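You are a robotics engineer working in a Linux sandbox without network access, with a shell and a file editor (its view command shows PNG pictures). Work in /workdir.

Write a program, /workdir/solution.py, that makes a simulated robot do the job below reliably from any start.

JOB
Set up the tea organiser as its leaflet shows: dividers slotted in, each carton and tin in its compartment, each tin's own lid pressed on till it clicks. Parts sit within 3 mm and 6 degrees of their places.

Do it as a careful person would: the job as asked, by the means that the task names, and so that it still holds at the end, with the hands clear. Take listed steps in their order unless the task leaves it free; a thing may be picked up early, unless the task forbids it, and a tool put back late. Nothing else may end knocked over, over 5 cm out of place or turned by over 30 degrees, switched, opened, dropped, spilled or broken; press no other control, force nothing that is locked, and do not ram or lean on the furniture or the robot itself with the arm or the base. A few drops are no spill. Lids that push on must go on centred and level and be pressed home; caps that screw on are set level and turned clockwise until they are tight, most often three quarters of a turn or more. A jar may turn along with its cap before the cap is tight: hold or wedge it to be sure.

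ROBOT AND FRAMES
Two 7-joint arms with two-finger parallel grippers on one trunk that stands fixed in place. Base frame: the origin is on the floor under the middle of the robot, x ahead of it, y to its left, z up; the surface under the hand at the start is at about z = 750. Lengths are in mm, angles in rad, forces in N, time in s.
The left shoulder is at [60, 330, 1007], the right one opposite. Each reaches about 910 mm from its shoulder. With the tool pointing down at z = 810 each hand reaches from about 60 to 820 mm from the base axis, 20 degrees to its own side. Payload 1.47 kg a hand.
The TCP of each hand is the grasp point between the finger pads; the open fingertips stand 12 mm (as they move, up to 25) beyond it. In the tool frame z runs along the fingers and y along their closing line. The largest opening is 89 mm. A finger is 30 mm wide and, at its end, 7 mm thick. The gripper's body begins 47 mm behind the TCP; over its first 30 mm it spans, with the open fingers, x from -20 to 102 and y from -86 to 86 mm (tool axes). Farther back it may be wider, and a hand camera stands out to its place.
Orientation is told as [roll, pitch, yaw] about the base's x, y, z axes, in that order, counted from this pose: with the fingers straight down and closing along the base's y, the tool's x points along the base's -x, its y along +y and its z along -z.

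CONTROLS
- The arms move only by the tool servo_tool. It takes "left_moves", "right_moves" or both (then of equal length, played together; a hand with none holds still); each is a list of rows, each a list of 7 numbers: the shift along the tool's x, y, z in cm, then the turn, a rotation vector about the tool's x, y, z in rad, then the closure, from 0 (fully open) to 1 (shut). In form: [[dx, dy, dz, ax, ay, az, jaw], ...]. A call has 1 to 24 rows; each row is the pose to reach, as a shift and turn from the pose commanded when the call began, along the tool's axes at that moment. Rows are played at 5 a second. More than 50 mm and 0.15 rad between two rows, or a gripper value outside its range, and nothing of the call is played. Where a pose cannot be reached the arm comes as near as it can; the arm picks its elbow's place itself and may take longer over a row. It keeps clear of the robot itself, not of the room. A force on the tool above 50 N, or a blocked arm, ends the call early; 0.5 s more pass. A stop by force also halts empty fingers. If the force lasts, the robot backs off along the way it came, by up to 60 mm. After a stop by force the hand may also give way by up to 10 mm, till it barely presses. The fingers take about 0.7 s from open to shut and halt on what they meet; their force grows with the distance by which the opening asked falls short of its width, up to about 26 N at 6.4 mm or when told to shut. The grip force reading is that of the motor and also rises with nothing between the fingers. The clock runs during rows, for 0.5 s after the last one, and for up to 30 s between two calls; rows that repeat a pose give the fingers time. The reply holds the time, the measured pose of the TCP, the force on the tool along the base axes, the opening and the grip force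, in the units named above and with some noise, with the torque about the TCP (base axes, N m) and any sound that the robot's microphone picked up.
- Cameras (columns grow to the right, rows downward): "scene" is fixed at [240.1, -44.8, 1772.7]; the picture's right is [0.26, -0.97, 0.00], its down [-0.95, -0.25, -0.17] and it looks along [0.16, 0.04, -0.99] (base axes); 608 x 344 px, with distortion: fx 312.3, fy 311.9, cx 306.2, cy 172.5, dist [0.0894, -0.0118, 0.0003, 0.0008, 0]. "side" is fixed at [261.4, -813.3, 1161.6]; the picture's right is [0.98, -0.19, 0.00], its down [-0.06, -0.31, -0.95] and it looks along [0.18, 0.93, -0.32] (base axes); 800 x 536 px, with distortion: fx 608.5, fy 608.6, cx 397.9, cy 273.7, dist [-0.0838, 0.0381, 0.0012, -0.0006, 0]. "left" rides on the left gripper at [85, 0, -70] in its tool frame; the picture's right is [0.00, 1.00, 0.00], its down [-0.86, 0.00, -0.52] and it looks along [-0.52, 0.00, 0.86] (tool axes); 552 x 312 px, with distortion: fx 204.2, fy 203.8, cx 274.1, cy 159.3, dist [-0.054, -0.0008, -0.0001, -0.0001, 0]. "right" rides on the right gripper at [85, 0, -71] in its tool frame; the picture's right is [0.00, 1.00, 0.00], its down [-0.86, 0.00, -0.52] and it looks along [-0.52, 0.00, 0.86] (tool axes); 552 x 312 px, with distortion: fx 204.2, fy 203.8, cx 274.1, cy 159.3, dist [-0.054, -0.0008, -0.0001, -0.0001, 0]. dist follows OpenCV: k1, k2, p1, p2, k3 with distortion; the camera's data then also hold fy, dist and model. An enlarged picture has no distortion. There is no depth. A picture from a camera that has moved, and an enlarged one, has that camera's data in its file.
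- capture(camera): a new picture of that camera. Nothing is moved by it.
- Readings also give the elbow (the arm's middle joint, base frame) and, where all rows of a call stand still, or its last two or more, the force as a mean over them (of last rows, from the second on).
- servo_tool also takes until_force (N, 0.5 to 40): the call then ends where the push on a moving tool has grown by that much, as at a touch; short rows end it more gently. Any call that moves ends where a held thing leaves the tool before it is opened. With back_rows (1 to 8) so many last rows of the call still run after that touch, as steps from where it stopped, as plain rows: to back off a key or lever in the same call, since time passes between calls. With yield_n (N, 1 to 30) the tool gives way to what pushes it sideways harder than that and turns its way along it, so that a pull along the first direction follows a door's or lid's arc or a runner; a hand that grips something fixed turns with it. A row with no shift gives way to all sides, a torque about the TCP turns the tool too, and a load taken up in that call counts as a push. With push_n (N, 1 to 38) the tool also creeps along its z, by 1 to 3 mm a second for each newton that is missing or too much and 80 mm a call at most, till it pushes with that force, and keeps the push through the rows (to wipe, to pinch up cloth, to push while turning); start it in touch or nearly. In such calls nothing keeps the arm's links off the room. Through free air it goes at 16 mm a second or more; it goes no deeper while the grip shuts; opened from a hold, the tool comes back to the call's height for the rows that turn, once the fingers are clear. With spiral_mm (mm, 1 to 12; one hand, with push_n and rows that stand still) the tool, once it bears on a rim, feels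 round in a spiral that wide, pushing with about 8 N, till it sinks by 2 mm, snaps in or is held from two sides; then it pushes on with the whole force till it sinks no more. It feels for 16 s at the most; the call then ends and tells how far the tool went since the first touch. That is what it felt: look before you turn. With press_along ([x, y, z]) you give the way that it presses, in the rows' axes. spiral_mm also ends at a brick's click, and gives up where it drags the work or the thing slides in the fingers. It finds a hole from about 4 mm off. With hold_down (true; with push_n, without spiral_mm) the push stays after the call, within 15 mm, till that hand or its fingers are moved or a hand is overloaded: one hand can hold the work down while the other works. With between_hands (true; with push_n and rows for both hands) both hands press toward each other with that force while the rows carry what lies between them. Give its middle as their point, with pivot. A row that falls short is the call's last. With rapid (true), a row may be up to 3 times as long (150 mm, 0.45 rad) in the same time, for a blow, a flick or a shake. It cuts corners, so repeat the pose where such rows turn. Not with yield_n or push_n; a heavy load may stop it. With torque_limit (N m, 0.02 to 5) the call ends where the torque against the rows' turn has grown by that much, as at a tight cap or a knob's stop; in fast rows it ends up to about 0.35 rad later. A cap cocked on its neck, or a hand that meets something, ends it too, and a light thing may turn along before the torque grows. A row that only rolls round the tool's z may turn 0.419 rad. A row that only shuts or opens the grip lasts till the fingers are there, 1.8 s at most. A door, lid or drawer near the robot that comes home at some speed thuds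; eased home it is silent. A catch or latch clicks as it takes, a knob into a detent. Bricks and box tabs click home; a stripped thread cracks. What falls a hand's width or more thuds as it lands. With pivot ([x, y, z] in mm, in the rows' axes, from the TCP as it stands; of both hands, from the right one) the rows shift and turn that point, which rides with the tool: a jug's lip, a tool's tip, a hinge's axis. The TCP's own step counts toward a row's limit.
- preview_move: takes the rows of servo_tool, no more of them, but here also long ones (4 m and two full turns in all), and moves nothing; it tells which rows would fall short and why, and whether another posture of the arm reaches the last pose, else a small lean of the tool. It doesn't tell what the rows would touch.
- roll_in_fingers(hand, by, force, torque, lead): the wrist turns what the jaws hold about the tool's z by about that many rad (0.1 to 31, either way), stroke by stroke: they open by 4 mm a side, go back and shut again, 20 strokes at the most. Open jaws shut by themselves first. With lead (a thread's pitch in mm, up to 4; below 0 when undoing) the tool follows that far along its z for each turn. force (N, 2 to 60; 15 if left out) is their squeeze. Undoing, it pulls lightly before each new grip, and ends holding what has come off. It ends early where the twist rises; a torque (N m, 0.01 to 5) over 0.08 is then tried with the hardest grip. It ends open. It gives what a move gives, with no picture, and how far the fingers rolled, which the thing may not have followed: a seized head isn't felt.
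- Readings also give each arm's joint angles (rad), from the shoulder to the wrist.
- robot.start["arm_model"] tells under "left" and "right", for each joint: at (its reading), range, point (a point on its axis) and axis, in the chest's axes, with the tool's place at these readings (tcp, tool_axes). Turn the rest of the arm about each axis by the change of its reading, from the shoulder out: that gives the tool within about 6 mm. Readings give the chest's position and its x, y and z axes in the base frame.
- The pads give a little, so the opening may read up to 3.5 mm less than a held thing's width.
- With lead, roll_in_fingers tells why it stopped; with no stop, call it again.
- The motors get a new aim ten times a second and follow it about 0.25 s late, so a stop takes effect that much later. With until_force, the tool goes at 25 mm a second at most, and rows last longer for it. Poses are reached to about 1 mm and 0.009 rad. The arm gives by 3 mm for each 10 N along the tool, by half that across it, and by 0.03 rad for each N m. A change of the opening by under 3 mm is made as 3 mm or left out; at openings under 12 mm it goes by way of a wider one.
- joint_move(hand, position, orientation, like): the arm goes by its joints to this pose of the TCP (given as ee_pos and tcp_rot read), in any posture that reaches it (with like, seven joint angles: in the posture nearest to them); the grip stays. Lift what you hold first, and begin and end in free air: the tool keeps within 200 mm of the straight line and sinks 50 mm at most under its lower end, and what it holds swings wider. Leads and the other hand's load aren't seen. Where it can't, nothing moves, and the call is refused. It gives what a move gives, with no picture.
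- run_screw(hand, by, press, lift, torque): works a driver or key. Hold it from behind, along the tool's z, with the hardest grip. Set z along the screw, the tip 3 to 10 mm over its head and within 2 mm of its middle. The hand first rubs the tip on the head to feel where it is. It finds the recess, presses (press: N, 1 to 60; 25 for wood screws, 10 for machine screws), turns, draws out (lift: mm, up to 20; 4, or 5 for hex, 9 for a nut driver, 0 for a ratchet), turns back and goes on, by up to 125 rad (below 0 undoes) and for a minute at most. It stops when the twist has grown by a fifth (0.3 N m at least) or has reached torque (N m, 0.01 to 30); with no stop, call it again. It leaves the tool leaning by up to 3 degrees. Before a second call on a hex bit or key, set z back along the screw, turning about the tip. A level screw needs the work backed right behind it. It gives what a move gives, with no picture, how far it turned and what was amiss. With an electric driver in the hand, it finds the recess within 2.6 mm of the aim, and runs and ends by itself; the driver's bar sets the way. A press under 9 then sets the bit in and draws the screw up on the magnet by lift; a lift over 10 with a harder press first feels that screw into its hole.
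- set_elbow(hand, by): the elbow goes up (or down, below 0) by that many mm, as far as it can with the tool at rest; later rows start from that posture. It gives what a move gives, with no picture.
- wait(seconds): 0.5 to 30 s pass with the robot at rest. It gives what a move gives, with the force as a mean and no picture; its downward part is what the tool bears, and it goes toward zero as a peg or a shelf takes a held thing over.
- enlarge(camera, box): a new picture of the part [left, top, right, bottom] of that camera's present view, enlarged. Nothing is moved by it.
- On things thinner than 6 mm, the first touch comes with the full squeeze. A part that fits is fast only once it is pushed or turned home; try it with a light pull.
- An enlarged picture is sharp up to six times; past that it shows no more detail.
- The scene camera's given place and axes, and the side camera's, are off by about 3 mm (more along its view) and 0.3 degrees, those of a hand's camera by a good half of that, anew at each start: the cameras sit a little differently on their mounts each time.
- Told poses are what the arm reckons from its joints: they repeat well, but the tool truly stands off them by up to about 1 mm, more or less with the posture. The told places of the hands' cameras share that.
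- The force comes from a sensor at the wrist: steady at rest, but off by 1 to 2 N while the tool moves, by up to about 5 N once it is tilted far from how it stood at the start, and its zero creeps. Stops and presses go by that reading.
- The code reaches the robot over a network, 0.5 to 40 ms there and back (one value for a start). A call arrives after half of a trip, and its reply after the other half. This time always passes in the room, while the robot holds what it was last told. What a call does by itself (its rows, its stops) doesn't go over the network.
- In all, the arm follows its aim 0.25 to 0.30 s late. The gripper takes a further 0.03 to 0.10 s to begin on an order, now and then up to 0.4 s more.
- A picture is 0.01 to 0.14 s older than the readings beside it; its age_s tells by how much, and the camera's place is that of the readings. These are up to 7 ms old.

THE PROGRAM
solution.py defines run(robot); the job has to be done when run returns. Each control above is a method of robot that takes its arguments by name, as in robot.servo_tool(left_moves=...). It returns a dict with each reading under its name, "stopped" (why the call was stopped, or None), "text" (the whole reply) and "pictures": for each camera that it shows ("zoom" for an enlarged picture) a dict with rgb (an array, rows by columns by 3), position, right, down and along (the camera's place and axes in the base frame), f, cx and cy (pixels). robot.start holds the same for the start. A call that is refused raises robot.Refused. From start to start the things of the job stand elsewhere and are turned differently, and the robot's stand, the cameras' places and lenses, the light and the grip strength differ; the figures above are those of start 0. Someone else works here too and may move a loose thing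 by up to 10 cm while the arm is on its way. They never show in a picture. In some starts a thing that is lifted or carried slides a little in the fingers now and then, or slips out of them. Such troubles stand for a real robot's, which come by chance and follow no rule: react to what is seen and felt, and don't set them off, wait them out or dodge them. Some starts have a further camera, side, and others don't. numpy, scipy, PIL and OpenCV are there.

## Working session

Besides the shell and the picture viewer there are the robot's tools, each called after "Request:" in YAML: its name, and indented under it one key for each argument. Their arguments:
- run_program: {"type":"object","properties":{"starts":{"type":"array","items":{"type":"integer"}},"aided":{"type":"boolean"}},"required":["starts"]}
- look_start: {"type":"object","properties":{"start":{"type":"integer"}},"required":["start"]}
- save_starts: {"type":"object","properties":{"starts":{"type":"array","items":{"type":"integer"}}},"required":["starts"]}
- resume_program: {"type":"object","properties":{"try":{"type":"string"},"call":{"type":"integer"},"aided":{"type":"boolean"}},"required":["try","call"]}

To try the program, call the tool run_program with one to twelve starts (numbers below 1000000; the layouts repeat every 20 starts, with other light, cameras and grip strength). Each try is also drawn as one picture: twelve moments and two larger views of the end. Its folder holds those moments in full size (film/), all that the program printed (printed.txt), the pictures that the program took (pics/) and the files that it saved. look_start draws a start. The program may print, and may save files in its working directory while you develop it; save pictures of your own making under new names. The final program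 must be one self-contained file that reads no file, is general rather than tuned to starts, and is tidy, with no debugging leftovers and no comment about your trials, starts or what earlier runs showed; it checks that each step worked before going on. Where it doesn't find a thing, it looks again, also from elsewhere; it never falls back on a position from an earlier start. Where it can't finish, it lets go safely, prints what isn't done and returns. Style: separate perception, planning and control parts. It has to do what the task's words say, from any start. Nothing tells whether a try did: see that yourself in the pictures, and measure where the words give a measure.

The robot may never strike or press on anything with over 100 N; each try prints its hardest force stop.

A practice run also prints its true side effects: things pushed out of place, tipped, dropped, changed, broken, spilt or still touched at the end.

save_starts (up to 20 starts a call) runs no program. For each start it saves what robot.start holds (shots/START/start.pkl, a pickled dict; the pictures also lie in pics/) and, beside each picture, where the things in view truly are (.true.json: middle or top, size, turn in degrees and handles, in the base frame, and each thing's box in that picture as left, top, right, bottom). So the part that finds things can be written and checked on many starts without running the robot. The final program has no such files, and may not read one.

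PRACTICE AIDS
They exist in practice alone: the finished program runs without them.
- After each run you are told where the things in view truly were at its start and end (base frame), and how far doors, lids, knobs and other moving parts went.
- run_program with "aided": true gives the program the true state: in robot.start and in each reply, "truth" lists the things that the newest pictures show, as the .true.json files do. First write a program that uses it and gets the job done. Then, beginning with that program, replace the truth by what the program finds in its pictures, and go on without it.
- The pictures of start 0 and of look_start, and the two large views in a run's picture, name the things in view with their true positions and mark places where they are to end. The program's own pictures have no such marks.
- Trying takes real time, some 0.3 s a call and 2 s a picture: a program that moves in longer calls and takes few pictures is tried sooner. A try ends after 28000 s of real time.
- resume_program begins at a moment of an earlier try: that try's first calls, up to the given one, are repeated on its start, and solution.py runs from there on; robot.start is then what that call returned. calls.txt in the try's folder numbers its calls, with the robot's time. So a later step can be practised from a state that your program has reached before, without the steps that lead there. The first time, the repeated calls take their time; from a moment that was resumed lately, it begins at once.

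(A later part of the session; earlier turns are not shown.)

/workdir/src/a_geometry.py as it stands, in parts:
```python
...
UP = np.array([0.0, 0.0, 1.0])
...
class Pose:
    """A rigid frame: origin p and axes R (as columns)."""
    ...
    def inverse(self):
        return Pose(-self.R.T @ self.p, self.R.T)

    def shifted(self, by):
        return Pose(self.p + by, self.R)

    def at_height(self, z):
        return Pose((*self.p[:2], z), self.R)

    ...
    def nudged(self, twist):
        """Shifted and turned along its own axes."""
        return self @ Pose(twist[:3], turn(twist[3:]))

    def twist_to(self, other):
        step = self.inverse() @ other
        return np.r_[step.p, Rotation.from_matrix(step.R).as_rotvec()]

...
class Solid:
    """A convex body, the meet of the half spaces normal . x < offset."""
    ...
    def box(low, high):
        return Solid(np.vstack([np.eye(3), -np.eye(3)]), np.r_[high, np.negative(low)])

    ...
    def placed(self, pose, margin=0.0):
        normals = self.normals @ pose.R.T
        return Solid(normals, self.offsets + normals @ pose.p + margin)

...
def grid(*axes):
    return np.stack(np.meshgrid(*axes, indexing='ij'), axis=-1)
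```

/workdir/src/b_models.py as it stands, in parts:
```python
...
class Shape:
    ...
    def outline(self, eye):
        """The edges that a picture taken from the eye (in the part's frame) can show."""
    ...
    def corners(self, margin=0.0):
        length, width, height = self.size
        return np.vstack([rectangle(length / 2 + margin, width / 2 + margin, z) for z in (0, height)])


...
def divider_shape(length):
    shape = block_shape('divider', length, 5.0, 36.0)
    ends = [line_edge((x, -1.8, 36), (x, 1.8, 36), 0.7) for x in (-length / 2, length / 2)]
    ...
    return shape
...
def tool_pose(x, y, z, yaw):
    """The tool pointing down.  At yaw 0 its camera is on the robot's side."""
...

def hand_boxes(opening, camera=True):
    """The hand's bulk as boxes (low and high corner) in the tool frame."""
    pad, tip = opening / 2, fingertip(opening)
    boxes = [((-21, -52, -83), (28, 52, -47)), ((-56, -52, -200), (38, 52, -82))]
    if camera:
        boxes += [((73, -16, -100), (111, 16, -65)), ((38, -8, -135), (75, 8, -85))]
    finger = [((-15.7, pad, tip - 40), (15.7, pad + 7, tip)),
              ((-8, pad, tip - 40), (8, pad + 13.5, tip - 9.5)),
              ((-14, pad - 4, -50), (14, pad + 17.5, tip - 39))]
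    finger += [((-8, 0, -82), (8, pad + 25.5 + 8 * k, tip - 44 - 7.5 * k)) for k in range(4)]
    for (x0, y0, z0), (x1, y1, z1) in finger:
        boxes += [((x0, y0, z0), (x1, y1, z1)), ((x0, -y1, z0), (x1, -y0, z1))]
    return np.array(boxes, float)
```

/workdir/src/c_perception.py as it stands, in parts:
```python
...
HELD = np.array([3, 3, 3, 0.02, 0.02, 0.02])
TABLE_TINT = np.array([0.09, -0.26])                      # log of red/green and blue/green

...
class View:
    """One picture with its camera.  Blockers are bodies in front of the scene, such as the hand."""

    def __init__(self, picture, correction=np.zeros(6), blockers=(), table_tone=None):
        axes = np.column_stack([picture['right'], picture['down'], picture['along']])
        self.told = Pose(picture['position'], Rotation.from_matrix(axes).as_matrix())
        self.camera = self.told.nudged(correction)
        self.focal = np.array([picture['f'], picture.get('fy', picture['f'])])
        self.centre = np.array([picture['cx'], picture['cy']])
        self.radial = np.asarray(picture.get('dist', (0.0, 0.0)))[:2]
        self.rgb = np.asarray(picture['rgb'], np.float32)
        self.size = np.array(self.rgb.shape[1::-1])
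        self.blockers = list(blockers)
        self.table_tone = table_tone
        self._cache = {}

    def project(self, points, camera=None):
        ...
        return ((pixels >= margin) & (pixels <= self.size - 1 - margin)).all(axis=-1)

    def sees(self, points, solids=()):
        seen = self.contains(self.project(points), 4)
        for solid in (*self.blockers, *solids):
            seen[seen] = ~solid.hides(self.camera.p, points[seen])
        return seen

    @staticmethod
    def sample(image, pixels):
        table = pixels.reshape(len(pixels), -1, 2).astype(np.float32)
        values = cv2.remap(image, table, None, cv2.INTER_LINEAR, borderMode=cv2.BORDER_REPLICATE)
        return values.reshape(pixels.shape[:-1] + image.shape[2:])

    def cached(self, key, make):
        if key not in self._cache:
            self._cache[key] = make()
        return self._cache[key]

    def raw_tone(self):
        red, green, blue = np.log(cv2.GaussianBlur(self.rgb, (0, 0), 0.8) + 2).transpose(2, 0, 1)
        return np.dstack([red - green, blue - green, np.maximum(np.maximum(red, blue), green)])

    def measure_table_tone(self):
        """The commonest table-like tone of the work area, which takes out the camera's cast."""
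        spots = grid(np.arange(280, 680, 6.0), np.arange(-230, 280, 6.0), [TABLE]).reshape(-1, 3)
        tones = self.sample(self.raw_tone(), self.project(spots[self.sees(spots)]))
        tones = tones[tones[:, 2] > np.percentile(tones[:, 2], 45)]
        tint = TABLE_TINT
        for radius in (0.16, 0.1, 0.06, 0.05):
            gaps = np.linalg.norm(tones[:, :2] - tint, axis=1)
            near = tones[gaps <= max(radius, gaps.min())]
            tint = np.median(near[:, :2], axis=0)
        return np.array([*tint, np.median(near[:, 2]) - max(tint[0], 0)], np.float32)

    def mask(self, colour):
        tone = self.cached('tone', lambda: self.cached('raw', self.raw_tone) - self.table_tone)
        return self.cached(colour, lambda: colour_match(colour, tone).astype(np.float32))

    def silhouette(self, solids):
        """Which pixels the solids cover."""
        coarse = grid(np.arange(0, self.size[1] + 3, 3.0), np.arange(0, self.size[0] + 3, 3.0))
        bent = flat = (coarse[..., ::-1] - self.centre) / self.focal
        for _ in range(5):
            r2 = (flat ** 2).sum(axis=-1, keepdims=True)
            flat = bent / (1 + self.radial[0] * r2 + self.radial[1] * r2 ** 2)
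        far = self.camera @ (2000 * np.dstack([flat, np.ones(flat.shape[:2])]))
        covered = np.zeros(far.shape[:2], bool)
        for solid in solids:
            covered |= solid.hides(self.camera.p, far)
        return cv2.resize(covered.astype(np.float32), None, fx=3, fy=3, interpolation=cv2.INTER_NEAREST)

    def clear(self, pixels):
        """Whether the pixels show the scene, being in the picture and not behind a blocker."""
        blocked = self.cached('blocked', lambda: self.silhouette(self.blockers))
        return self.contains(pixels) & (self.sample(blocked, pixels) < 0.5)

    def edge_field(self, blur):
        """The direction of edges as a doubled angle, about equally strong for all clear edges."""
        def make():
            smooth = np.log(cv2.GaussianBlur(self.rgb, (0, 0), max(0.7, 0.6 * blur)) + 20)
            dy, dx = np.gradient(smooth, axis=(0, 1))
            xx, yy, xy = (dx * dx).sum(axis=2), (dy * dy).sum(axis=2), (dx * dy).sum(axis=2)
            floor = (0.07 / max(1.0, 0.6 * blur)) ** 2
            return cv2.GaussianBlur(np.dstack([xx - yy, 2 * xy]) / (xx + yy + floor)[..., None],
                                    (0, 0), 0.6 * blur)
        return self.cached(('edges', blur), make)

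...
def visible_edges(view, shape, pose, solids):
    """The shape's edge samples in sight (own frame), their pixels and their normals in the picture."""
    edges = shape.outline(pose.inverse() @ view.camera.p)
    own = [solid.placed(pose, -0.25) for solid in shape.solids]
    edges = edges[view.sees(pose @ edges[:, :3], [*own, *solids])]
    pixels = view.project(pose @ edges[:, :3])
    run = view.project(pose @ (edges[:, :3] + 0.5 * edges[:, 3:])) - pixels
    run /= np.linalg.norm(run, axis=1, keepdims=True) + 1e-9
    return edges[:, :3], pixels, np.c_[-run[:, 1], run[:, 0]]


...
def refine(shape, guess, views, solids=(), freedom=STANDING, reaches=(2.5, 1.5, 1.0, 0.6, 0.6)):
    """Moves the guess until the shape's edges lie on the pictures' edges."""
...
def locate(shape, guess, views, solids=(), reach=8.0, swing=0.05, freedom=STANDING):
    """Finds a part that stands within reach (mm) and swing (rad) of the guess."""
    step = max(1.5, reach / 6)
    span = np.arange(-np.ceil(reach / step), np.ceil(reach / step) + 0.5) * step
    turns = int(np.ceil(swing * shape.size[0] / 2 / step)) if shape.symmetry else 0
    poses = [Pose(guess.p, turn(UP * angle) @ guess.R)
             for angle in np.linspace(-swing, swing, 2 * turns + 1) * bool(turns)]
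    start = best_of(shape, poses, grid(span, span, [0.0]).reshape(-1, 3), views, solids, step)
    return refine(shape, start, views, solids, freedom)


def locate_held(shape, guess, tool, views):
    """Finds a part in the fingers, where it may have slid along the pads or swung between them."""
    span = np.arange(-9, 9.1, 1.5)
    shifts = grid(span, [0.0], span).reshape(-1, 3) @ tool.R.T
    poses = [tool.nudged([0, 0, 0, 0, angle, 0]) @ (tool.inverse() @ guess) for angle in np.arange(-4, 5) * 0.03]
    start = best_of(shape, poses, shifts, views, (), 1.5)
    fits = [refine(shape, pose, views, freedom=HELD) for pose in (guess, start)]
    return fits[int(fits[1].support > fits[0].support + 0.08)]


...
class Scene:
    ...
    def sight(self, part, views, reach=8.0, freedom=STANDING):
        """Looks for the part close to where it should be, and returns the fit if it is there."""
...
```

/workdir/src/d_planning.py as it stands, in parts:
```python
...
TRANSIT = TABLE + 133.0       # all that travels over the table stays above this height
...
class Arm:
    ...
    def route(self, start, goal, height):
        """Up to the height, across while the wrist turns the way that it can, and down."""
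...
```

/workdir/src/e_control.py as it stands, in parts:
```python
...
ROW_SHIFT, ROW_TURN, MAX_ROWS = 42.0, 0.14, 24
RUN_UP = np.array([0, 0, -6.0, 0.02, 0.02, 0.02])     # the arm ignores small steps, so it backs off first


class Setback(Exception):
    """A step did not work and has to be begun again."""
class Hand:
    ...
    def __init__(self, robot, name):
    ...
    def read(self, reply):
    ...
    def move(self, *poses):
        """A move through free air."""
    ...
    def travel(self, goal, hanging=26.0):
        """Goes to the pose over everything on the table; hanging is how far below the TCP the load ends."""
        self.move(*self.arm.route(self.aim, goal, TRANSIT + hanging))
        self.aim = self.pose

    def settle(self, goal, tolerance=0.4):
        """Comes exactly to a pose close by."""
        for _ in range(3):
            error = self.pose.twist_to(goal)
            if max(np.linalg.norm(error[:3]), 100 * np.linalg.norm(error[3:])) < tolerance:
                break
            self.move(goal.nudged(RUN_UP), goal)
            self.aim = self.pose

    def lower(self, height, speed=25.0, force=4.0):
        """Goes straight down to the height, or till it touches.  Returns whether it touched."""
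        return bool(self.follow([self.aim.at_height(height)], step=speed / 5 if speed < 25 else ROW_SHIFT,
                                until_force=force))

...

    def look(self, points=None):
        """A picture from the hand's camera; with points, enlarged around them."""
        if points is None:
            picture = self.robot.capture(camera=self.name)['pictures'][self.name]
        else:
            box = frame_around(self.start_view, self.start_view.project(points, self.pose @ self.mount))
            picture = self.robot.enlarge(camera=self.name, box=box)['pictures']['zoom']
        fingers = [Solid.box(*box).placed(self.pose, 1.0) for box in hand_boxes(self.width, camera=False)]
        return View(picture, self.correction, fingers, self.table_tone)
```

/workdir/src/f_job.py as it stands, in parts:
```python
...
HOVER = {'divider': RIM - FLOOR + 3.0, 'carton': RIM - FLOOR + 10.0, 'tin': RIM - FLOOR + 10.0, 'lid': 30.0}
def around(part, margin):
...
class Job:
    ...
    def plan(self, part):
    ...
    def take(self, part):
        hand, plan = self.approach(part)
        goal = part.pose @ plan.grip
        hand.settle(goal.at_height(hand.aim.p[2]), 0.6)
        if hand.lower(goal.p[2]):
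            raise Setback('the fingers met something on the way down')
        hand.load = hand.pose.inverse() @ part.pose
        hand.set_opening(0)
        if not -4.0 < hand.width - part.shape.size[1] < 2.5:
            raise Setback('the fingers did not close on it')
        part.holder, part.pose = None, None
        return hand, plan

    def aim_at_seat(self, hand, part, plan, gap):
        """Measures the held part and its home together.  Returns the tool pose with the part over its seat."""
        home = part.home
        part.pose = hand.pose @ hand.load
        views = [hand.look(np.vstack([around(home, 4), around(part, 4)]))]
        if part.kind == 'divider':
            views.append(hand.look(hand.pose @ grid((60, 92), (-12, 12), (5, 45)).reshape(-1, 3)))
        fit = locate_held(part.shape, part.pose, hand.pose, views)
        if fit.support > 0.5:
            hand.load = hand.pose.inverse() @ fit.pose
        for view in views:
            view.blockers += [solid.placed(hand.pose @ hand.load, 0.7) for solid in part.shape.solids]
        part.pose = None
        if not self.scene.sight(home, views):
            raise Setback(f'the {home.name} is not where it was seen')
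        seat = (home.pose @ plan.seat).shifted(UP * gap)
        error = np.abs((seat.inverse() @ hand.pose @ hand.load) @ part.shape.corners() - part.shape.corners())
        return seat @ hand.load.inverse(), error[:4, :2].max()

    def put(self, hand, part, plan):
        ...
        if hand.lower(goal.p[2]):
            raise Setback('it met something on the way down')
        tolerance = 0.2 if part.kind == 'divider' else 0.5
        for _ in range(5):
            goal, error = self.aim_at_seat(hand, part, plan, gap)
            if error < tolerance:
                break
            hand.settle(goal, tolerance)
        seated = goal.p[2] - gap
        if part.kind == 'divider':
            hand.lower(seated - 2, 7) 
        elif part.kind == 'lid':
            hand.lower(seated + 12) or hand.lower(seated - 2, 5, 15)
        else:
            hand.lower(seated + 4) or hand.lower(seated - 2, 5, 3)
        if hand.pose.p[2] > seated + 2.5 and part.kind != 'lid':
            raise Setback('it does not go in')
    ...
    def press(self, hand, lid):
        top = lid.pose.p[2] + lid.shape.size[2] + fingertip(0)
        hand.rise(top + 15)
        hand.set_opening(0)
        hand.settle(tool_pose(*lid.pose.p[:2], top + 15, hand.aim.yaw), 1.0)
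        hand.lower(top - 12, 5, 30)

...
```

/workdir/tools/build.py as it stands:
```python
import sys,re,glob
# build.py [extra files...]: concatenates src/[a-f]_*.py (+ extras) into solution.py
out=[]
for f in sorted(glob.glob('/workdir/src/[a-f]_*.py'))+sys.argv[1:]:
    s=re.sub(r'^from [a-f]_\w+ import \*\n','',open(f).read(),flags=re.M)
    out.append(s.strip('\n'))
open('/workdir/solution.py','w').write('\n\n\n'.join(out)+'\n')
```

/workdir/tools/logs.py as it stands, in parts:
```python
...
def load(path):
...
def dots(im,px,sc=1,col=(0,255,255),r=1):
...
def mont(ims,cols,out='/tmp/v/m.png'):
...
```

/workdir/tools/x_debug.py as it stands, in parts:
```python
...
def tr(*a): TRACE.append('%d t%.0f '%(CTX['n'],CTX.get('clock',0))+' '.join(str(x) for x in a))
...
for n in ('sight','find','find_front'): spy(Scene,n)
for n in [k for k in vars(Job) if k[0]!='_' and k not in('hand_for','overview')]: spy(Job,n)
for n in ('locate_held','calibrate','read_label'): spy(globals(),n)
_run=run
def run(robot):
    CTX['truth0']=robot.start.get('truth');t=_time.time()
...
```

View /tmp/v/m.png

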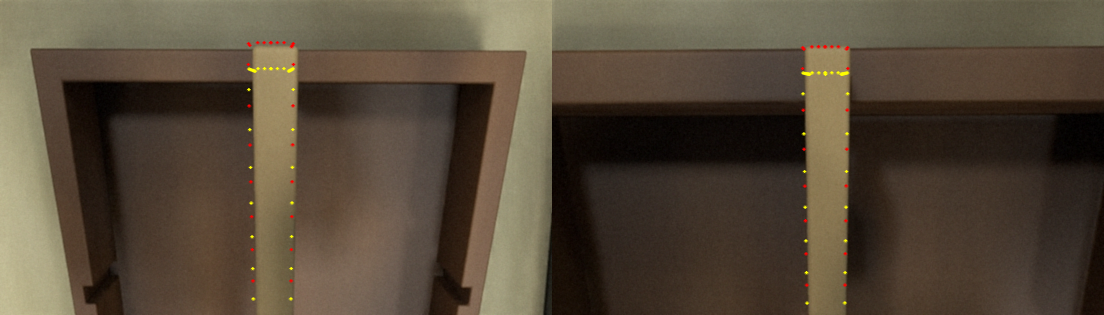

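```bash
cd /workdir && python3 - <<'E'
import re
def sub(path,old,new,cnt=1):
    s=open(path).read();assert s.count(old)>=1,(path,old);open(path,'w').write(s.replace(old,new,cnt))
P='src/c_perception.py'
sub(P,'''    edges = edges[view.sees(pose @ edges[:, :3], [*own, *solids])]
''','''    rays = edges[:, :3] - eye
    end_on = abs((rays * edges[:, 3:]).sum(axis=1)) > 0.98 * np.linalg.norm(rays, axis=1)
    edges = edges[view.sees(pose @ edges[:, :3], [*own, *solids]) & ~end_on]
''')
sub(P,'''    edges = shape.outline(pose.inverse() @ view.camera.p)
''','''    eye = pose.inverse() @ view.camera.p
    edges = shape.outline(eye)
''')
sub(P,'''    return refine(shape, start, views, solids, freedom)

''','''    fits = [refine(shape, pose, views, solids, freedom) for pose in (guess, start)]
    return max(fits, key=lambda fit: fit.support)


def divider_end(shape, pose, view):
    """How far beyond its expected place the end of a divider's top lies, the end next to the camera."""
    length, _, height = shape.size
    side = np.sign((pose.inverse() @ view.camera.p)[0])
    beyond = np.arange(-14, 14, 0.1)
    strip = grid(side * (length / 2 + beyond), [-1.2, -0.6, 0, 0.6, 1.2], [height])[:, :, 0]
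    profile = view.sample(view.rgb, view.project(pose @ strip)).mean(axis=1)
    slope = np.linalg.norm(ndimage.gaussian_filter1d(profile, 2.5, axis=0, order=1), axis=1)
    strength = 10 * slope / (profile.mean(axis=1) + 30)
    peaks = np.flatnonzero((strength == ndimage.maximum_filter1d(strength, 9)) & (strength > 0.12))
    return side * beyond[peaks[0]] if len(peaks) else 0.0

''')
sub(P,'''    span = np.arange(-9, 9.1, 1.5)
''','''    if shape.kind == 'divider':
        start = guess @ Pose((divider_end(shape, guess, views[-1]), 0, 0))
        return refine(shape, start, views, freedom=HELD_EDGE_ON, reaches=(1.0, 0.6, 0.4, 0.4))
    span = np.arange(-9, 9.1, 1.5)
''')
sub(P,'''TABLE_TINT =''','''HELD_EDGE_ON = np.array([3, 1, 0.01, 1e-4, 1e-4, 0.02])
TABLE_TINT =''')
sub(P,'''    def __init__(self, picture, correction=np.zeros(6), blockers=(), table_tone=None):
        axes = np.column_stack([picture['right'], picture['down'], picture['along']])
        self.told = Pose(picture['position'], Rotation.from_matrix(axes).as_matrix())
''','''    def __init__(self, picture, told=None, correction=np.zeros(6), blockers=(), table_tone=None):
        axes = np.column_stack([picture['right'], picture['down'], picture['along']])
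        self.told = told or Pose(picture['position'], Rotation.from_matrix(axes).as_matrix())
''')
sub('src/e_control.py','View(picture, self.correction,','View(picture, self.pose @ self.mount, self.correction,')
E
cat > /tmp/t2.py <<'E'
import sys;sys.path.insert(0,'/workdir/tools')
from logs import *
V,T=load('runs/009_start0/log.pkl')
sh=divider_shape(196.)
L=Pose(*V[18].load);M=V[19].tool.inverse()@V[19].camera
for a in range(18,30,2):
    vs=[V[a],V[a+1]]
    for v in vs: v.blockers=v.blockers[:16];v.camera=v.tool@M
    g=v.tool@L
    f=locate_held(sh,g,v.tool,vs)
    print(a,divider_end(sh,g,v),g.twist_to(f.pose)*[1,1,1,1e3,1e3,1e3],round(f.support,2),f.count)
E
python3 /tmp/t2.py
```

```text
18 -2.0999999999999446 [-2.048  0.063 -0.    -0.    -0.    -4.41 ] 0.98 62
20 -2.0999999999999446 [-2.03  -0.03   0.     0.     0.    -5.734] 1.0 62
22 -2.0999999999999446 [-2.031 -0.071  0.     0.     0.    -6.282] 1.0 62
24 -2.0999999999999446 [-2.016 -0.019  0.     0.     0.    -5.695] 1.0 62
26 -2.0999999999999446 [-2.028  0.053  0.    -0.     0.    -4.879] 1.0 62
28 -1.9999999999999432 [-2.025  0.032  0.    -0.     0.    -5.029] 1.0 62
```

```bash
cd /workdir && sed -i 's/v.blockers=v.blockers\[:16\]/v.blockers=v.blockers[:2]/' /tmp/t2.py && cat >> /tmp/t2.py <<'E'
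v=V[20];f=locate_held(sh,v.tool@L,v.tool,[V[20],V[21]])
pts,px,n=visible_edges(v,sh,f.pose,())
im=img(v,4);dots(im,px,4);mont([im[600:1260,800:1400]],1)
E
python3 /tmp/t2.py
```

```text
18 -2.0999999999999446 [-2.048  0.058 -0.    -0.    -0.    -4.476] 0.94 112
20 -2.0999999999999446 [-2.03  -0.015  0.     0.     0.    -5.545] 0.98 112
22 -2.0999999999999446 [-2.03   0.002  0.     0.     0.    -5.41 ] 0.99 112
24 -2.0999999999999446 [-2.015  0.028  0.    -0.     0.    -5.135] 0.99 112
26 -2.0999999999999446 [-2.028  0.052  0.    -0.     0.    -4.885] 0.99 112
28 -1.9999999999999432 [-2.025  0.01   0.    -0.     0.    -5.282] 0.97 112
```

View /tmp/v/m.png

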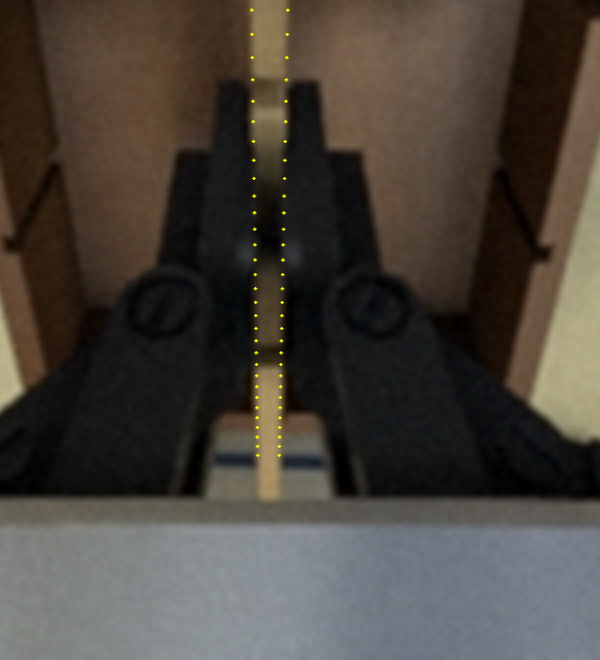

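```bash
cd /workdir && python3 - <<'E'
import re
def sub(path,old,new,cnt=1):
    s=open(path).read();assert s.count(old)>=1,(path,old);open(path,'w').write(s.replace(old,new,cnt))
def between(path,a,b,new):
    s=open(path).read();i=s.index(a);j=s.index(b,i);open(path,'w').write(s[:i]+new+s[j:])
P='src/e_control.py'
sub(P,'''RUN_UP = np.array([0, 0, -6.0, 0.02, 0.02, 0.02])     # the arm ignores small steps, so it backs off first
''','')
between(P,'    def settle(','    def lower(','''    def adjust(self, twist):
        """A small correction.  The arm ignores small steps, so it backs off first in what is to change."""
        run_up = np.array([0, 0, -5.0 * twist[:3].any(), 0, 0, 0.04 * twist[3:].any()])
        goal = self.aim.nudged(twist)
        self.move(goal.nudged(run_up), goal)

''')
sub(P,'''        self.move(*self.arm.route(self.aim, goal, TRANSIT + hanging))
        self.aim = self.pose
''','''        self.move(*self.arm.route(self.aim, goal, TRANSIT + hanging))
        if np.abs(self.aim.twist_to(self.pose) * [1, 1, 1, 100, 100, 100]).max() > 1.2:
            self.aim = self.pose
''')
sub(P,'''    def look(self, points=None):
        """A picture from the hand's camera; with points, enlarged around them."""''','''    def look(self, points=None, between_fingers=False):
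        """A picture from the hand's camera; with points, enlarged around them."""''')
sub(P,'''        fingers = [Solid.box(*box).placed(self.pose, 1.0) for box in hand_boxes(self.width, camera=False)]
        return View(picture, self.pose @ self.mount, self.correction, fingers, self.table_tone)''','''        boxes = hand_boxes(self.width, camera=False, fingers=not between_fingers)
        blockers = [Solid.box(*box).placed(self.pose, 1.0) for box in boxes]
        return View(picture, self.pose @ self.mount, self.correction, blockers, self.table_tone)''')
P='src/b_models.py'
sub(P,'def hand_boxes(opening, camera=True):','def hand_boxes(opening, camera=True, fingers=True):')
sub(P,'in finger:\n','in finger * fingers:\n')
P='src/f_job.py'
sub(P,'''        hand.settle(goal.at_height(hand.aim.p[2]), 0.6)
''','''        self.steer(hand, lambda: hand.pose.twist_to(goal.at_height(hand.pose.p[2])), 0.6, 60.0)
''')
between(P,'    def aim_at_seat(','        seated = goal','''    @staticmethod
    def steer(hand, misfit, tolerance, lever):
        """Corrects the hand until the misfit, a twist, leaves all within lever of the TCP within tolerance."""
        tries = np.zeros(2)
        while True:
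            error = misfit()
            allowed = tolerance * (1 + tries / 12)
            off = np.array([np.abs(error[:3] * (1, 1, 0.3)).max(), lever * np.abs(error[3:] * (0.2, 0.2, 1)).max()])
            if (off < allowed).all():
                return
            if tries.max() >= 10:
                raise Setback('the hand does not come to its aim')
            gains = (off >= allowed) * np.where(off > 1.0, 1.0, np.maximum(1 / (tries + 1.5), 0.35))
            tries += off >= allowed
            hand.adjust(error * np.repeat(gains, 3))

    def measure_load(self, hand, part):
        """Finds the held part in the fingers."""
        held = hand.pose @ hand.load
        if part.kind == 'divider':
            frames = [grid((-100, -30), (-8, 8), (5, 9)), grid((60, 100), (-12, 12), (5, 9))]
            views = [hand.look(hand.pose @ frame.reshape(-1, 3), between_fingers=True) for frame in frames]
        else:
            views = [hand.look(held @ part.shape.corners(8))]
        fit = locate_held(part.shape, held, hand.pose, views)
        if fit.support > 0.5:
            hand.load = hand.pose.inverse() @ fit.pose

    def seat_pose(self, hand, part, plan):
        """Looks at the part's home.  Returns the pose of the tool with the held part in its seat."""
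        home = part.home
        view = hand.look(around(home, 5))
        view.blockers += [solid.placed(hand.pose @ hand.load, 0.7) for solid in part.shape.solids]
        if not self.scene.sight(home, [view]):
            raise Setback(f'the {home.name} is not where it was seen')
        return home.pose @ plan.seat @ hand.load.inverse()

    def put(self, hand, part, plan):
        hanging = -hand.load.inverse().p[2] * -1
        hand.travel((part.home.pose @ plan.seat @ hand.load.inverse()).at_height(TRANSIT + hanging), hanging)
        gap = HOVER[part.kind]
        self.measure_load(hand, part)
        goal = self.seat_pose(hand, part, plan).shifted(UP * gap)
        self.steer(hand, lambda: hand.pose.twist_to(goal.at_height(hand.pose.p[2])), 1.0, 60.0)
        if hand.lower(goal.p[2]):
            raise Setback('it met something on the way down')
        self.measure_load(hand, part)
        tolerance = {'divider': 0.25, 'lid': 0.45}.get(part.kind, 0.7)
        self.steer(hand, lambda: hand.pose.twist_to(self.seat_pose(hand, part, plan).shifted(UP * gap)),
                   tolerance, part.shape.size[0] / 2)
        goal = (part.home.pose @ plan.seat @ hand.load.inverse()).shifted(UP * gap)
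''')
sub(P,'''        hand.settle(tool_pose(*lid.pose.p[:2], top + 15, hand.aim.yaw), 1.0)
''','''        hand.move(tool_pose(*lid.pose.p[:2], top + 15, hand.aim.yaw))
''')
sub(P,'hanging = -hand.load.inverse().p[2] * -1','hanging = hand.load.inverse().p[2]')
P='tools/x_debug.py'
sub(P,"for k in vars(Job) if k[0]!='_' and k not in('hand_for','overview')","for k in vars(Job) if k[0]!='_' and k not in('hand_for','overview','steer')")
sub(P,"_run=run\n","""_steer=Job.steer
def _st(hand,misfit,*a):
    def m():
        e=misfit();tr('   misfit',e*[1,1,1,1e3,1e3,1e3]);return e
    return _steer(hand,m,*a)
Job.steer=staticmethod(_st)
_run=run
""")
E
python3 tools/build.py tools/x_debug.py
```

```text
(no output)
```

Request:
run_program:
  starts: [0]
  aided: true

```text
start 0: the program ran to its end; ended at 400 s after 231 calls; force stops 0; side effects: tea tin blue on the floor; picture: runs/012_start0/film.png
truly, at the start (base frame, mm): tea organiser middle [472.0, -23.0, 771.0], turned -98.0 degrees; long divider middle [348.0, -39.0, 772.0], turned -89.0 degrees; short divider middle [278.0, -40.0, 772.0], turned -89.0 degrees; short divider middle [313.0, -39.0, 772.0], turned -89.0 degrees; red tea tin middle [396.0, -194.0, 783.0], turned -86.0 degrees; green tea tin middle [315.0, -190.0, 783.0], turned -168.0 degrees; blue tea tin middle [541.0, -197.0, 783.0], turned -113.0 degrees; sugar carton middle [502.0, 164.0, 794.0], turned -9.0 degrees; stirrer carton middle [625.0, 188.0, 806.0], turned 51.0 degrees; sweetener carton middle [382.0, 199.0, 784.0], turned 140.0 degrees; red tin lid middle [647.0, 96.0, 755.0], turned 58.0 degrees; green tin lid middle [636.0, -85.0, 755.0], turned -6.0 degrees; blue tin lid middle [650.0, -4.0,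 755.0], turned 99.0 degrees; large paper cup middle [343.0, 340.0, 796.0], turned -43.0 degrees; medium paper cup middle [503.0, 315.0, 789.0], turned -70.0 degrees; small paper cup middle [610.0, 290.0, 780.0], turned 98.0 degrees
truly, at the end (base frame, mm): tea organiser middle [473.0, -22.0, 771.0], turned -98.0 degrees; long divider middle [473.0, -22.0, 774.0], turned -98.0 degrees; short divider middle [468.0, -54.0, 774.0], turned 172.0 degrees; short divider middle [477.0, 10.0, 774.0], turned -8.0 degrees; red tea tin middle [451.0, 44.0, 789.0], turned -99.0 degrees; green tea tin middle [440.0, -18.0, 789.0], turned -93.0 degrees; blue tea tin middle [490.0, -183.0, 780.0], turned -135.0 degrees; sugar carton middle [514.0, 37.0, 800.0], turned -7.0 degrees; stirrer carton middle [505.0, -29.0, 812.0], turned -7.0 degrees; sweetener carton middle [495.0, -91.0, 790.0], turned 82.0 degrees; red tin lid middle [647.0, 96.0, 755.0], turned 58.0 degrees; green tin lid middle [636.0, -85.0, 755.0], turned -6.0 degrees; blue tin lid middle [650.0, -4.0, 755.0], turned 99.0 degrees; pizza square middle [595.0, -356.0, 769.0], turned -86.0 degrees; small paper cup middle [338.0, 460.0, 780.0], turned -43.0 degrees; pizza square middle [675.0, -356.0, 769.0], turned -95.0 degrees
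      ~^^^^^^^^
  File "solution.py", line 1266, in put
    hand.travel((part.home.pose @ plan.seat @ hand.load.inverse()).at_height(TRANSIT + hanging), hanging)
    ~~~~~~~~~~~^^^^^^^^^^^^^^^^^^^^^^^^^^^^^^^^^^^^^^^^^^^^^^^^^^^^^^^^^^^^^^^^^^^^^^^^^^^^^^^^^^^^^^^^^^
  File "solution.py", line 1011, in travel
    self.move(*self.arm.route(self.aim, goal, TRANSIT + hanging))
    ~~~~~~~~~^^^^^^^^^^^^^^^^^^^^^^^^^^^^^^^^^^^^^^^^^^^^^^^^^^^^
  File "solution.py", line 1007, in move
    raise Setback(f'the {self.name} arm was stopped: {stopped}')
<run_path>.Setback: the right arm was stopped: stopped in row 5 (right hand): the held thing left the tool; the commanded pose is now the measured one

calls 231 setbacks 2 real 208
```

```bash
cd /workdir && sed -n '/take long/,/put right long/p' runs/012_start0/trace.txt | cut -c1-190; echo ...; tail -32 runs/012_start0/trace.txt | cut -c1-220
```

```text
41 t105 take long dividerNone -> right plan R room 6.6/20.0 grip(-10.5 0.0 43.1|-0.00 t0.00)
42 t108    s r 10  [471.8, -32.9, 927.1] [0.002, 0.007, 1.435] w 4.8 F [-0.2, -0.1, -0.1] [0.0, -0.03, 0.0] el 1287  
44 t0 locate_held -> fit(472.9 -22.7 883.1|82.24 t0.31) s1.00 n48
44 t0 measure_load right long dividerNone -> None
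45 t0 sight organiser(472.5 -22.8 750.0|-97.79 t0.00) -> fit(472.5 -22.8 750.1|-97.79 t0.08) s0.98 n256
45 t0 seat_pose right long dividerNone -> (471.2 -33.2 799.9|82.18 t0.11)
45 t0    misfit [ 0.37  0.55  0.    2.   -5.    0.64]
46 t112    s r 3 {'until_force': 4.0} [471.1, -33.2, 839.2] [0.002, 0.007, 1.437] w 4.8 F [-0.2, -0.1, -0.2] [0.0, -0.02, 0.0] el 1272  
48 t0 locate_held -> fit(472.2 -23.0 795.2|82.37 t0.31) s1.00 n48
48 t0 measure_load right long dividerNone -> None
49 t0 sight organiser(472.6 -22.9 750.0|-97.70 t0.00) -> fit(472.6 -22.9 749.7|-97.70 t0.08) s1.00 n228
49 t0 seat_pose right long dividerNone -> (471.3 -33.3 799.9|82.27 t0.11)
49 t0    misfit [ 0.09 -0.23  0.3   1.99 -5.    1.19]
50 t118    s r 24 {'until_force': 4.0} [471.1, -32.8, 806.8] [0.002, 0.007, 1.437] w 4.8 F [-0.1, -0.4, -0.1] [0.05, 0.0, 0.01] el 1263  
51 t120    s r 6 {'until_force': 4.0} [471.4, -32.7, 799.7] [0.0, 0.002, 1.436] w 4.8 F [0.2, -0.2, 0.5] [0.05, 0.0, -0.01] el 1261 stopped in row 6 (right hand): the force on the tool chang
52 t121    s r 2  [470.9, -33.0, 799.4] [0.0, 0.002, 1.436] w 14.0 F [-0.1, -0.2, 0.2] [0.02, 0.0, 0.0] el 1262  
53 t122    s r 4  [470.4, -33.1, 909.1] [0.0, 0.002, 1.435] w 14.0 F [-0.2, 0.1, -0.2] [-0.02, -0.01, 0.0] el 1286  
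54 t0 sight long divider(472.8 -22.2 756.0|82.22 t0.00) -> fit(472.8 -22.2 756.6|82.22 t0.09) s1.00 n157
54 t0 put right long divider(472.8 -22.2 756.0|82.22 t0.00) -> None
...
214 t372    s r 2 {'until_force': 4.0} [449.8, 47.0, 832.9] [0.009, -0.003, 2.358] w 51.6 F [-0.1, 0.2, -0.2] [-0.04, 0.0, 0.01] el 1254  
215 t373    s r 6 {'until_force': 3} [449.8, 47.2, 831.3] [0.009, -0.005, 2.358] w 51.6 F [0.0, 0.5, 0.4] [-0.03, -0.01, 0.01] el 1253 stopped in row 5 (right hand): the force on the tool changed by as much as was asked;
216 t375    s r 2  [449.8, 47.2, 831.3] [0.009, -0.005, 2.358] w 56.4 F [-0.1, 0.2, 0.1] [-0.04, 0.0, 0.01] el 1253  
217 t376    s r 3  [449.8, 47.6, 908.8] [0.007, -0.005, 2.358] w 56.4 F [0.0, -0.2, -0.1] [0.02, 0.02, 0.0] el 1269  
218 t0 sight red tin(451.6 44.2 756.0|-97.75 t0.00) -> fit(451.6 44.2 757.3|-97.75 t0.09) s0.90 n209
218 t0 put right red tin(451.6 44.2 756.0|-97.75 t0.00) -> None
218 t0 plan blue tin(541.0 -198.5 750.0|0.31 t0.00) -> plan R room 20.0/2.9 grip(0.0 0.0 72.3|-52.50 t0.00)
219 t382    s r 24  [518.7, -136.6, 909.0] [0.003, -0.002, -1.658] w 88.4 F [-0.2, 0.2, 0.2] [-0.04, -0.01, 0.01] el 1287  
220 t384    s r 9  [541.6, -198.3, 909.0] [-0.004, 0.004, -0.911] w 88.4 F [-0.2, 0.2, 0.1] [-0.04, -0.01, 0.01] el 1286  
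221 t0 sight blue tin(541.3 -197.0 750.0|0.19 t0.00) -> fit(541.3 -197.0 750.3|0.19 t0.18) s0.87 n230
221 t0 watch right blue tin(541.3 -197.0 750.0|0.19 t0.00) -> True
222 t0 sight blue tin(541.4 -197.1 750.0|0.04 t0.00) -> fit(541.4 -197.1 750.4|0.04 t0.19) s0.90 n230
222 t0 read_label -> 4.28 True
222 t0 read_tin right blue tin(541.4 -197.1 750.0|-114.75 t0.00) -> True
222 t0 plan blue tin(541.4 -197.1 750.0|-114.75 t0.00) -> plan R room 20.0/2.9 grip(0.0 0.0 72.3|-52.50 t0.00)
223 t389    s r 20  [541.9, -197.0, 908.9] [-0.002, 0.0, -2.918] w 88.4 F [-0.1, 0.0, 0.1] [-0.01, 0.0, 0.01] el 1287  
224 t0 sight blue tin(541.9 -197.5 750.0|-114.88 t0.00) -> fit(541.9 -197.5 750.9|-114.88 t0.15) s0.90 n230
224 t0 watch right blue tin(541.9 -197.5 750.0|-114.88 t0.00) -> True
225 t391    s r 2  [541.9, -197.0, 908.9] [-0.002, 0.0, -2.918] w 61.6 F [-0.1, 0.0, 0.2] [-0.01, 0.01, 0.01] el 1287  
226 t394    s r 2 {'until_force': 4.0} [541.6, -196.5, 848.7] [-0.004, -0.002, -2.918] w 61.6 F [0.1, 0.0, 0.2] [-0.01, 0.04, 0.01] el 1276  
227 t0 sight blue tin(541.8 -197.1 750.0|-115.03 t0.00) -> fit(541.8 -197.1 750.5|-115.03 t0.18) s0.92 n228
227 t0 watch right blue tin(541.8 -197.1 750.0|-115.03 t0.00) -> True
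227 t0 approach blue tin(541.8 -197.1 750.0|-115.03 t0.00) -> right plan R room 20.0/2.9 grip(0.0 0.0 72.3|-52.50 t0.00)
227 t0    misfit [ 0.09  0.62 -0.   -3.99  2.01  5.92]
228 t395    s r 3  [542.1, -197.5, 849.4] [-0.004, -0.002, -2.918] w 61.6 F [-0.1, 0.2, 0.3] [-0.04, 0.01, 0.02] el 1276  
228 t395    misfit [-0.18 -0.46  0.   -3.99  2.01  5.92]
229 t397    s r 1 {'until_force': 4.0} [542.5, -197.4, 821.9] [-0.002, -0.002, -2.918] w 61.6 F [0.0, 0.0, 0.2] [-0.01, 0.02, 0.01] el 1269  
230 t398    s r 2  [542.7, -197.4, 823.0] [-0.002, 0.0, -2.918] w 51.6 F [-0.2, -0.4, 2.7] [0.01, 0.04, 0.01] el 1271  
230 t398 take blue tinNone -> right plan R room 20.0/2.9 grip(0.0 0.0 72.3|-52.50 t0.00)
231 t400    s r 10  [541.9, -197.0, 953.9] [0.0, -0.002, -2.916] w 0.0 F [-0.6, 0.9, 0.7] [0.0, -0.03, 0.01] el 1292 stopped in row 5 (right hand): the held thing left the tool; the commanded pose is now the measured one
231 t400 put right blue tinNone SETBACK the right arm was stopped: stopped in row 5 (right hand): the held thing left the tool; the commanded pose is now the measured one
231 t400 run SETBACK the right arm was stopped: stopped in row 5 (right hand): the held thing left the tool; the commanded pose is now the measured one
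```

View /workdir/runs/012_start0/film.png

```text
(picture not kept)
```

```bash
cd /workdir && python3 -c "
import pickle
T=pickle.load(open('runs/012_start0/texts.pkl','rb'))
print(T[231][:1500])"; grep -E "locate_held|take |put |plan |s [lr] 2  |stopped" runs/012_start0/trace.txt | sed -n '30,200p' | cut -c1-150 | grep -v "w 88\|w 6[12]"
```

```text
clock: 399.7
left_ee_pos: [338.5, 468.5, 1059.5]
left_tcp_rot: [-0.005, 0.002, 2.578]
left_contact_force: [0.4, 0.6, -0.4]
left_moment: [-0.1, 0.07, -0.01]
left_grip_width: 56.8
left_grip_force: 0.0
left_joint angles: [0.169, -0.663, -0.452, 2.292, -0.276, 1.463, -0.73]
left_elbow: [-77.0, 377.1, 1266.9]
right_ee_pos: [541.9, -197.0, 953.9]
right_tcp_rot: [0.0, -0.002, -2.916]
right_contact_force: [-0.6, 0.9, 0.7]
right_moment: [0.0, -0.03, 0.01]
right_grip_width: 0.0
right_grip_force: 6.6
right_joint angles: [0.063, 0.115, 0.216, 1.943, -0.028, 1.087, 0.065]
right_elbow: [143.9, -312.9, 1292.1]
right joints allow a turn about the tool's z of: [2.967, -3.142]
chest position: [-0.0, 0.0, 1007.1]
chest axes: [[1.0, 0.0, 0.0001], [0.0, 1.0, 0.0], [-0.0001, 0.0, 1.0]]
stopped in row 5 (right hand): the held thing left the tool; the commanded pose is now the measured one
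103 t0 put right right short divider(468.9 -54.1 756.0|-7.73 t0.00) -> None
103 t0 plan sweetener carton(381.7 199.2 750.0|49.90 t0.00) -> plan L room 20.0/8.8 grip(0.0 0.0 66.8|-0.00 t0.00)
110 t0 approach sweetener carton(381.7 199.1 750.0|50.05 t0.00) -> left plan L room 20.0/8.8 grip(0.0 0.0 66.8|-0.00 t0.00)
112 t217    s l 2  [381.6, 199.0, 817.5] [-0.002, -0.003, 0.87] w 50.8 F [0.6, 1.3, 2.9] [-0.11, 0.15, 0.0] el 1171  
112 t217 take sweetener cartonNone -> left plan L room 20.0/8.8 grip(0.0 0.0 66.8|-0.00 t0.00)
114 t0 locate_held -> fit(496.7 -91.2 880.7|-7.82 t0.42) s0.97 n64
118 t0 locate_held -> fit(494.6 -91.3 801.9|-7.65 t0.24) s0.98 n64
122 t234    s l 2  [493.7, -91.2, 823.8] [-0.001, -0.009, -0.141] w 56.8 F [0.9, 0.8, 0.2] [-0.11, 0.14, -0.01] el 1219  
124 t0 put left sweetener carton(494.1 -91.2 756.0|-7.85 t0.00) -> None
124 t0 plan sugar carton(501.6 163.1 750.0|83.02 t0.00) -> plan L room 20.0/20.0 grip(0.0 0.0 86.8|-0.00 t0.00)
129 t0 approach sugar carton(501.2 163.1 750.0|81.34 t0.00) -> left plan L room 20.0/20.0 grip(0.0 0.0 86.8|-0.00 t0.00)
132 t248    s l 2  [502.0, 163.1, 837.4] [-0.003, -0.005, 1.416] w 51.2 F [0.6, 0.5, 0.1] [-0.09, 0.08, -0.01] el 1283  
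132 t248 take sugar cartonNone -> left plan L room 20.0/20.0 grip(0.0 0.0 86.8|-0.00 t0.00)
134 t0 locate_held -> fit(513.1 37.9 880.9|81.10 t0.25) s0.97 n74
138 t0 locate_held -> fit(513.1 37.9 802.3|82.59 t0.25) s0.95 n74
144 t263    s l 2  [513.6, 36.4, 844.7] [-0.001, -0.005, 1.443] w 56.4 F [0.8, 0.3, 0.2] [-0.04, 0.11, 0.0] el 1259  
146 t0 put left sugar carton(513.4 36.5 756.0|82.97 t0.00) -> None
146 t0 plan stirrer carton(625.6 187.0 750.0|51.64 t0.00) -> plan L room 20.0/20.0 grip(0.0 0.0 110.8|90.00 t0.00)
151 t0 approach stirrer carton(624.6 187.0 750.0|51.54 t0.00) -> left plan L room 20.0/20.0 grip(0.0 0.0 110.8|90.00 t0.00)
154 t275    s l 2  [624.5, 187.2, 860.7] [-0.003, 0.002, 2.469] w 50.8 F [0.6, 0.6, 0.0] [-0.09, 0.09, -0.01] el 1240  
154 t275 take stirrer cartonNone -> left plan L room 20.0/20.0 grip(0.0 0.0 110.8|90.00 t0.00)
156 t0 locate_held -> fit(504.9 -26.8 879.5|-8.46 t0.53) s0.95 n86
160 t0 locate_held -> fit(504.1 -28.1 801.6|-7.88 t0.56) s0.97 n86
164 t291    s l 2  [504.3, -29.2, 867.7] [-0.005, 0.003, 1.438] w 56.8 F [0.4, 0.8, 0.0] [-0.12, 0.07, -0.01] el 1251  
165 t292    s l 2  [504.0, -28.5, 909.0] [-0.007, 0.003, 1.438] w 56.8 F [0.7, 0.1, -0.2] [-0.02, 0.11, 0.0] el 1259  
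166 t0 put left stirrer carton(504.4 -29.3 756.0|-7.42 t0.00) -> None
166 t0 plan green tin(314.7 -190.4 750.0|0.11 t0.00) -> plan R room 14.5/7.3 grip(0.0 0.0 72.3|-120.00 t0.00)
171 t0 plan green tin(315.8 -189.8 750.0|-170.25 t0.00) -> plan R room 13.9/8.0 grip(0.0 0.0 72.3|-75.00 t0.00)
176 t0 approach green tin(315.7 -190.2 750.0|-170.46 t0.00) -> right plan R room 13.9/8.0 grip(0.0 0.0 72.3|-75.00 t0.00)
178 t316    s r 2  [315.2, -189.9, 822.8] [0.0, 0.0, 2.004] w 52.0 F [-0.3, -0.1, 0.1] [-0.01, -0.02, 0.01] el 1300  
178 t316 take green tinNone -> right plan R room 13.9/8.0 grip(0.0 0.0 72.3|-75.00 t0.00)
180 t0 locate_held -> fit(439.6 -18.4 883.8|-98.09 t0.56) s0.94 n222
184 t0 locate_held -> fit(440.5 -17.9 800.3|-98.09 t0.44) s0.85 n220
187 t329    s r 7 {'until_force': 3} [440.1, -17.4, 830.6] [0.002, 0.001, -3.018] w 51.6 F [0.0, 0.0, 0.3] [-0.02, -0.04, 0.0] el 1276 stopped in row 
188 t330    s r 2  [440.0, -17.4, 830.6] [0.003, 0.001, -3.018] w 56.8 F [-0.2, 0.0, 0.2] [-0.01, -0.02, 0.01] el 1276  
190 t0 put right green tin(440.8 -17.5 756.0|-97.75 t0.00) -> None
190 t0 plan red tin(396.1 -195.0 750.0|0.04 t0.00) -> plan R room 20.0/2.2 grip(0.0 0.0 72.3|-127.50 t0.00)
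198 t0 plan red tin(396.3 -193.8 750.0|-87.75 t0.00) -> plan R room 20.0/2.2 grip(0.0 0.0 72.3|-127.50 t0.00)
203 t0 approach red tin(396.7 -194.1 750.0|-87.86 t0.00) -> right plan R room 20.0/2.2 grip(0.0 0.0 72.3|-127.50 t0.00)
205 t360    s r 2  [396.7, -194.1, 822.6] [0.005, -0.003, 2.528] w 51.6 F [-0.1, -0.1, 0.5] [0.01, 0.0, 0.02] el 1303  
205 t360 take red tinNone -> right plan R room 20.0/2.2 grip(0.0 0.0 72.3|-127.50 t0.00)
207 t0 locate_held -> fit(449.0 46.4 882.8|-97.54 t0.57) s0.90 n216
210 t0 locate_held -> fit(449.0 45.8 800.7|-97.54 t0.36) s0.81 n216
215 t373    s r 6 {'until_force': 3} [449.8, 47.2, 831.3] [0.009, -0.005, 2.358] w 51.6 F [0.0, 0.5, 0.4] [-0.03, -0.01, 0.01] el 1253 stopped in row 
216 t375    s r 2  [449.8, 47.2, 831.3] [0.009, -0.005, 2.358] w 56.4 F [-0.1, 0.2, 0.1] [-0.04, 0.0, 0.01] el 1253  
218 t0 put right red tin(451.6 44.2 756.0|-97.75 t0.00) -> None
218 t0 plan blue tin(541.0 -198.5 750.0|0.31 t0.00) -> plan R room 20.0/2.9 grip(0.0 0.0 72.3|-52.50 t0.00)
222 t0 plan blue tin(541.4 -197.1 750.0|-114.75 t0.00) -> plan R room 20.0/2.9 grip(0.0 0.0 72.3|-52.50 t0.00)
227 t0 approach blue tin(541.8 -197.1 750.0|-115.03 t0.00) -> right plan R room 20.0/2.9 grip(0.0 0.0 72.3|-52.50 t0.00)
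230 t398    s r 2  [542.7, -197.4, 823.0] [-0.002, 0.0, -2.918] w 51.6 F [-0.2, -0.4, 2.7] [0.01, 0.04, 0.01] el 1271  
230 t398 take blue tinNone -> right plan R room 20.0/2.9 grip(0.0 0.0 72.3|-52.50 t0.00)
231 t400    s r 10  [541.9, -197.0, 953.9] [0.0, -0.002, -2.916] w 0.0 F [-0.6, 0.9, 0.7] [0.0, -0.03, 0.01] el 1292 stopped in row 5 (right hand): th
231 t400 put right blue tinNone SETBACK the right arm was stopped: stopped in row 5 (right hand): the held thing left the tool; the commanded pose is 
231 t400 run SETBACK the right arm was stopped: stopped in row 5 (right hand): the held thing left the tool; the commanded pose is now the measured on
```

```bash
cd /workdir && tail -4 runs/012_start0/calls.txt | cut -c1-250; cat > solution.py <<'E'
import numpy as np
def run(robot):
    def rep(r,tag):
        t=[x for x in r.get('truth',[]) if 'blue tea' in x['name']]
        print(tag,r['clock'],r['right_ee_pos'],r['right_grip_width'],r['right_grip_force'],r['right_contact_force'],(r['stopped'] or '')[:60],[(x['centre'],x['foot_top_z'],x['yaw']) for x in t])
    r=robot.servo_tool(right_moves=[[0,0,1.2,0,0,0,0.3]]*2);rep(r,'deeper')
    r=robot.servo_tool(right_moves=[[0,0,0,0,0,0,1]]*2);rep(r,'shut')
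    r=robot.servo_tool(right_moves=[[0,0,-13.1*k/4,0,0,0,1] for k in (1,2,3,4,4,4,4,4)]);rep(r,'lift')
    r=robot.wait(seconds=1);rep(r,'wait')
E
```

```text
228 395.0 s servo_tool
229 396.7 s servo_tool
230 398.4 s servo_tool
231 399.7 s servo_tool
```

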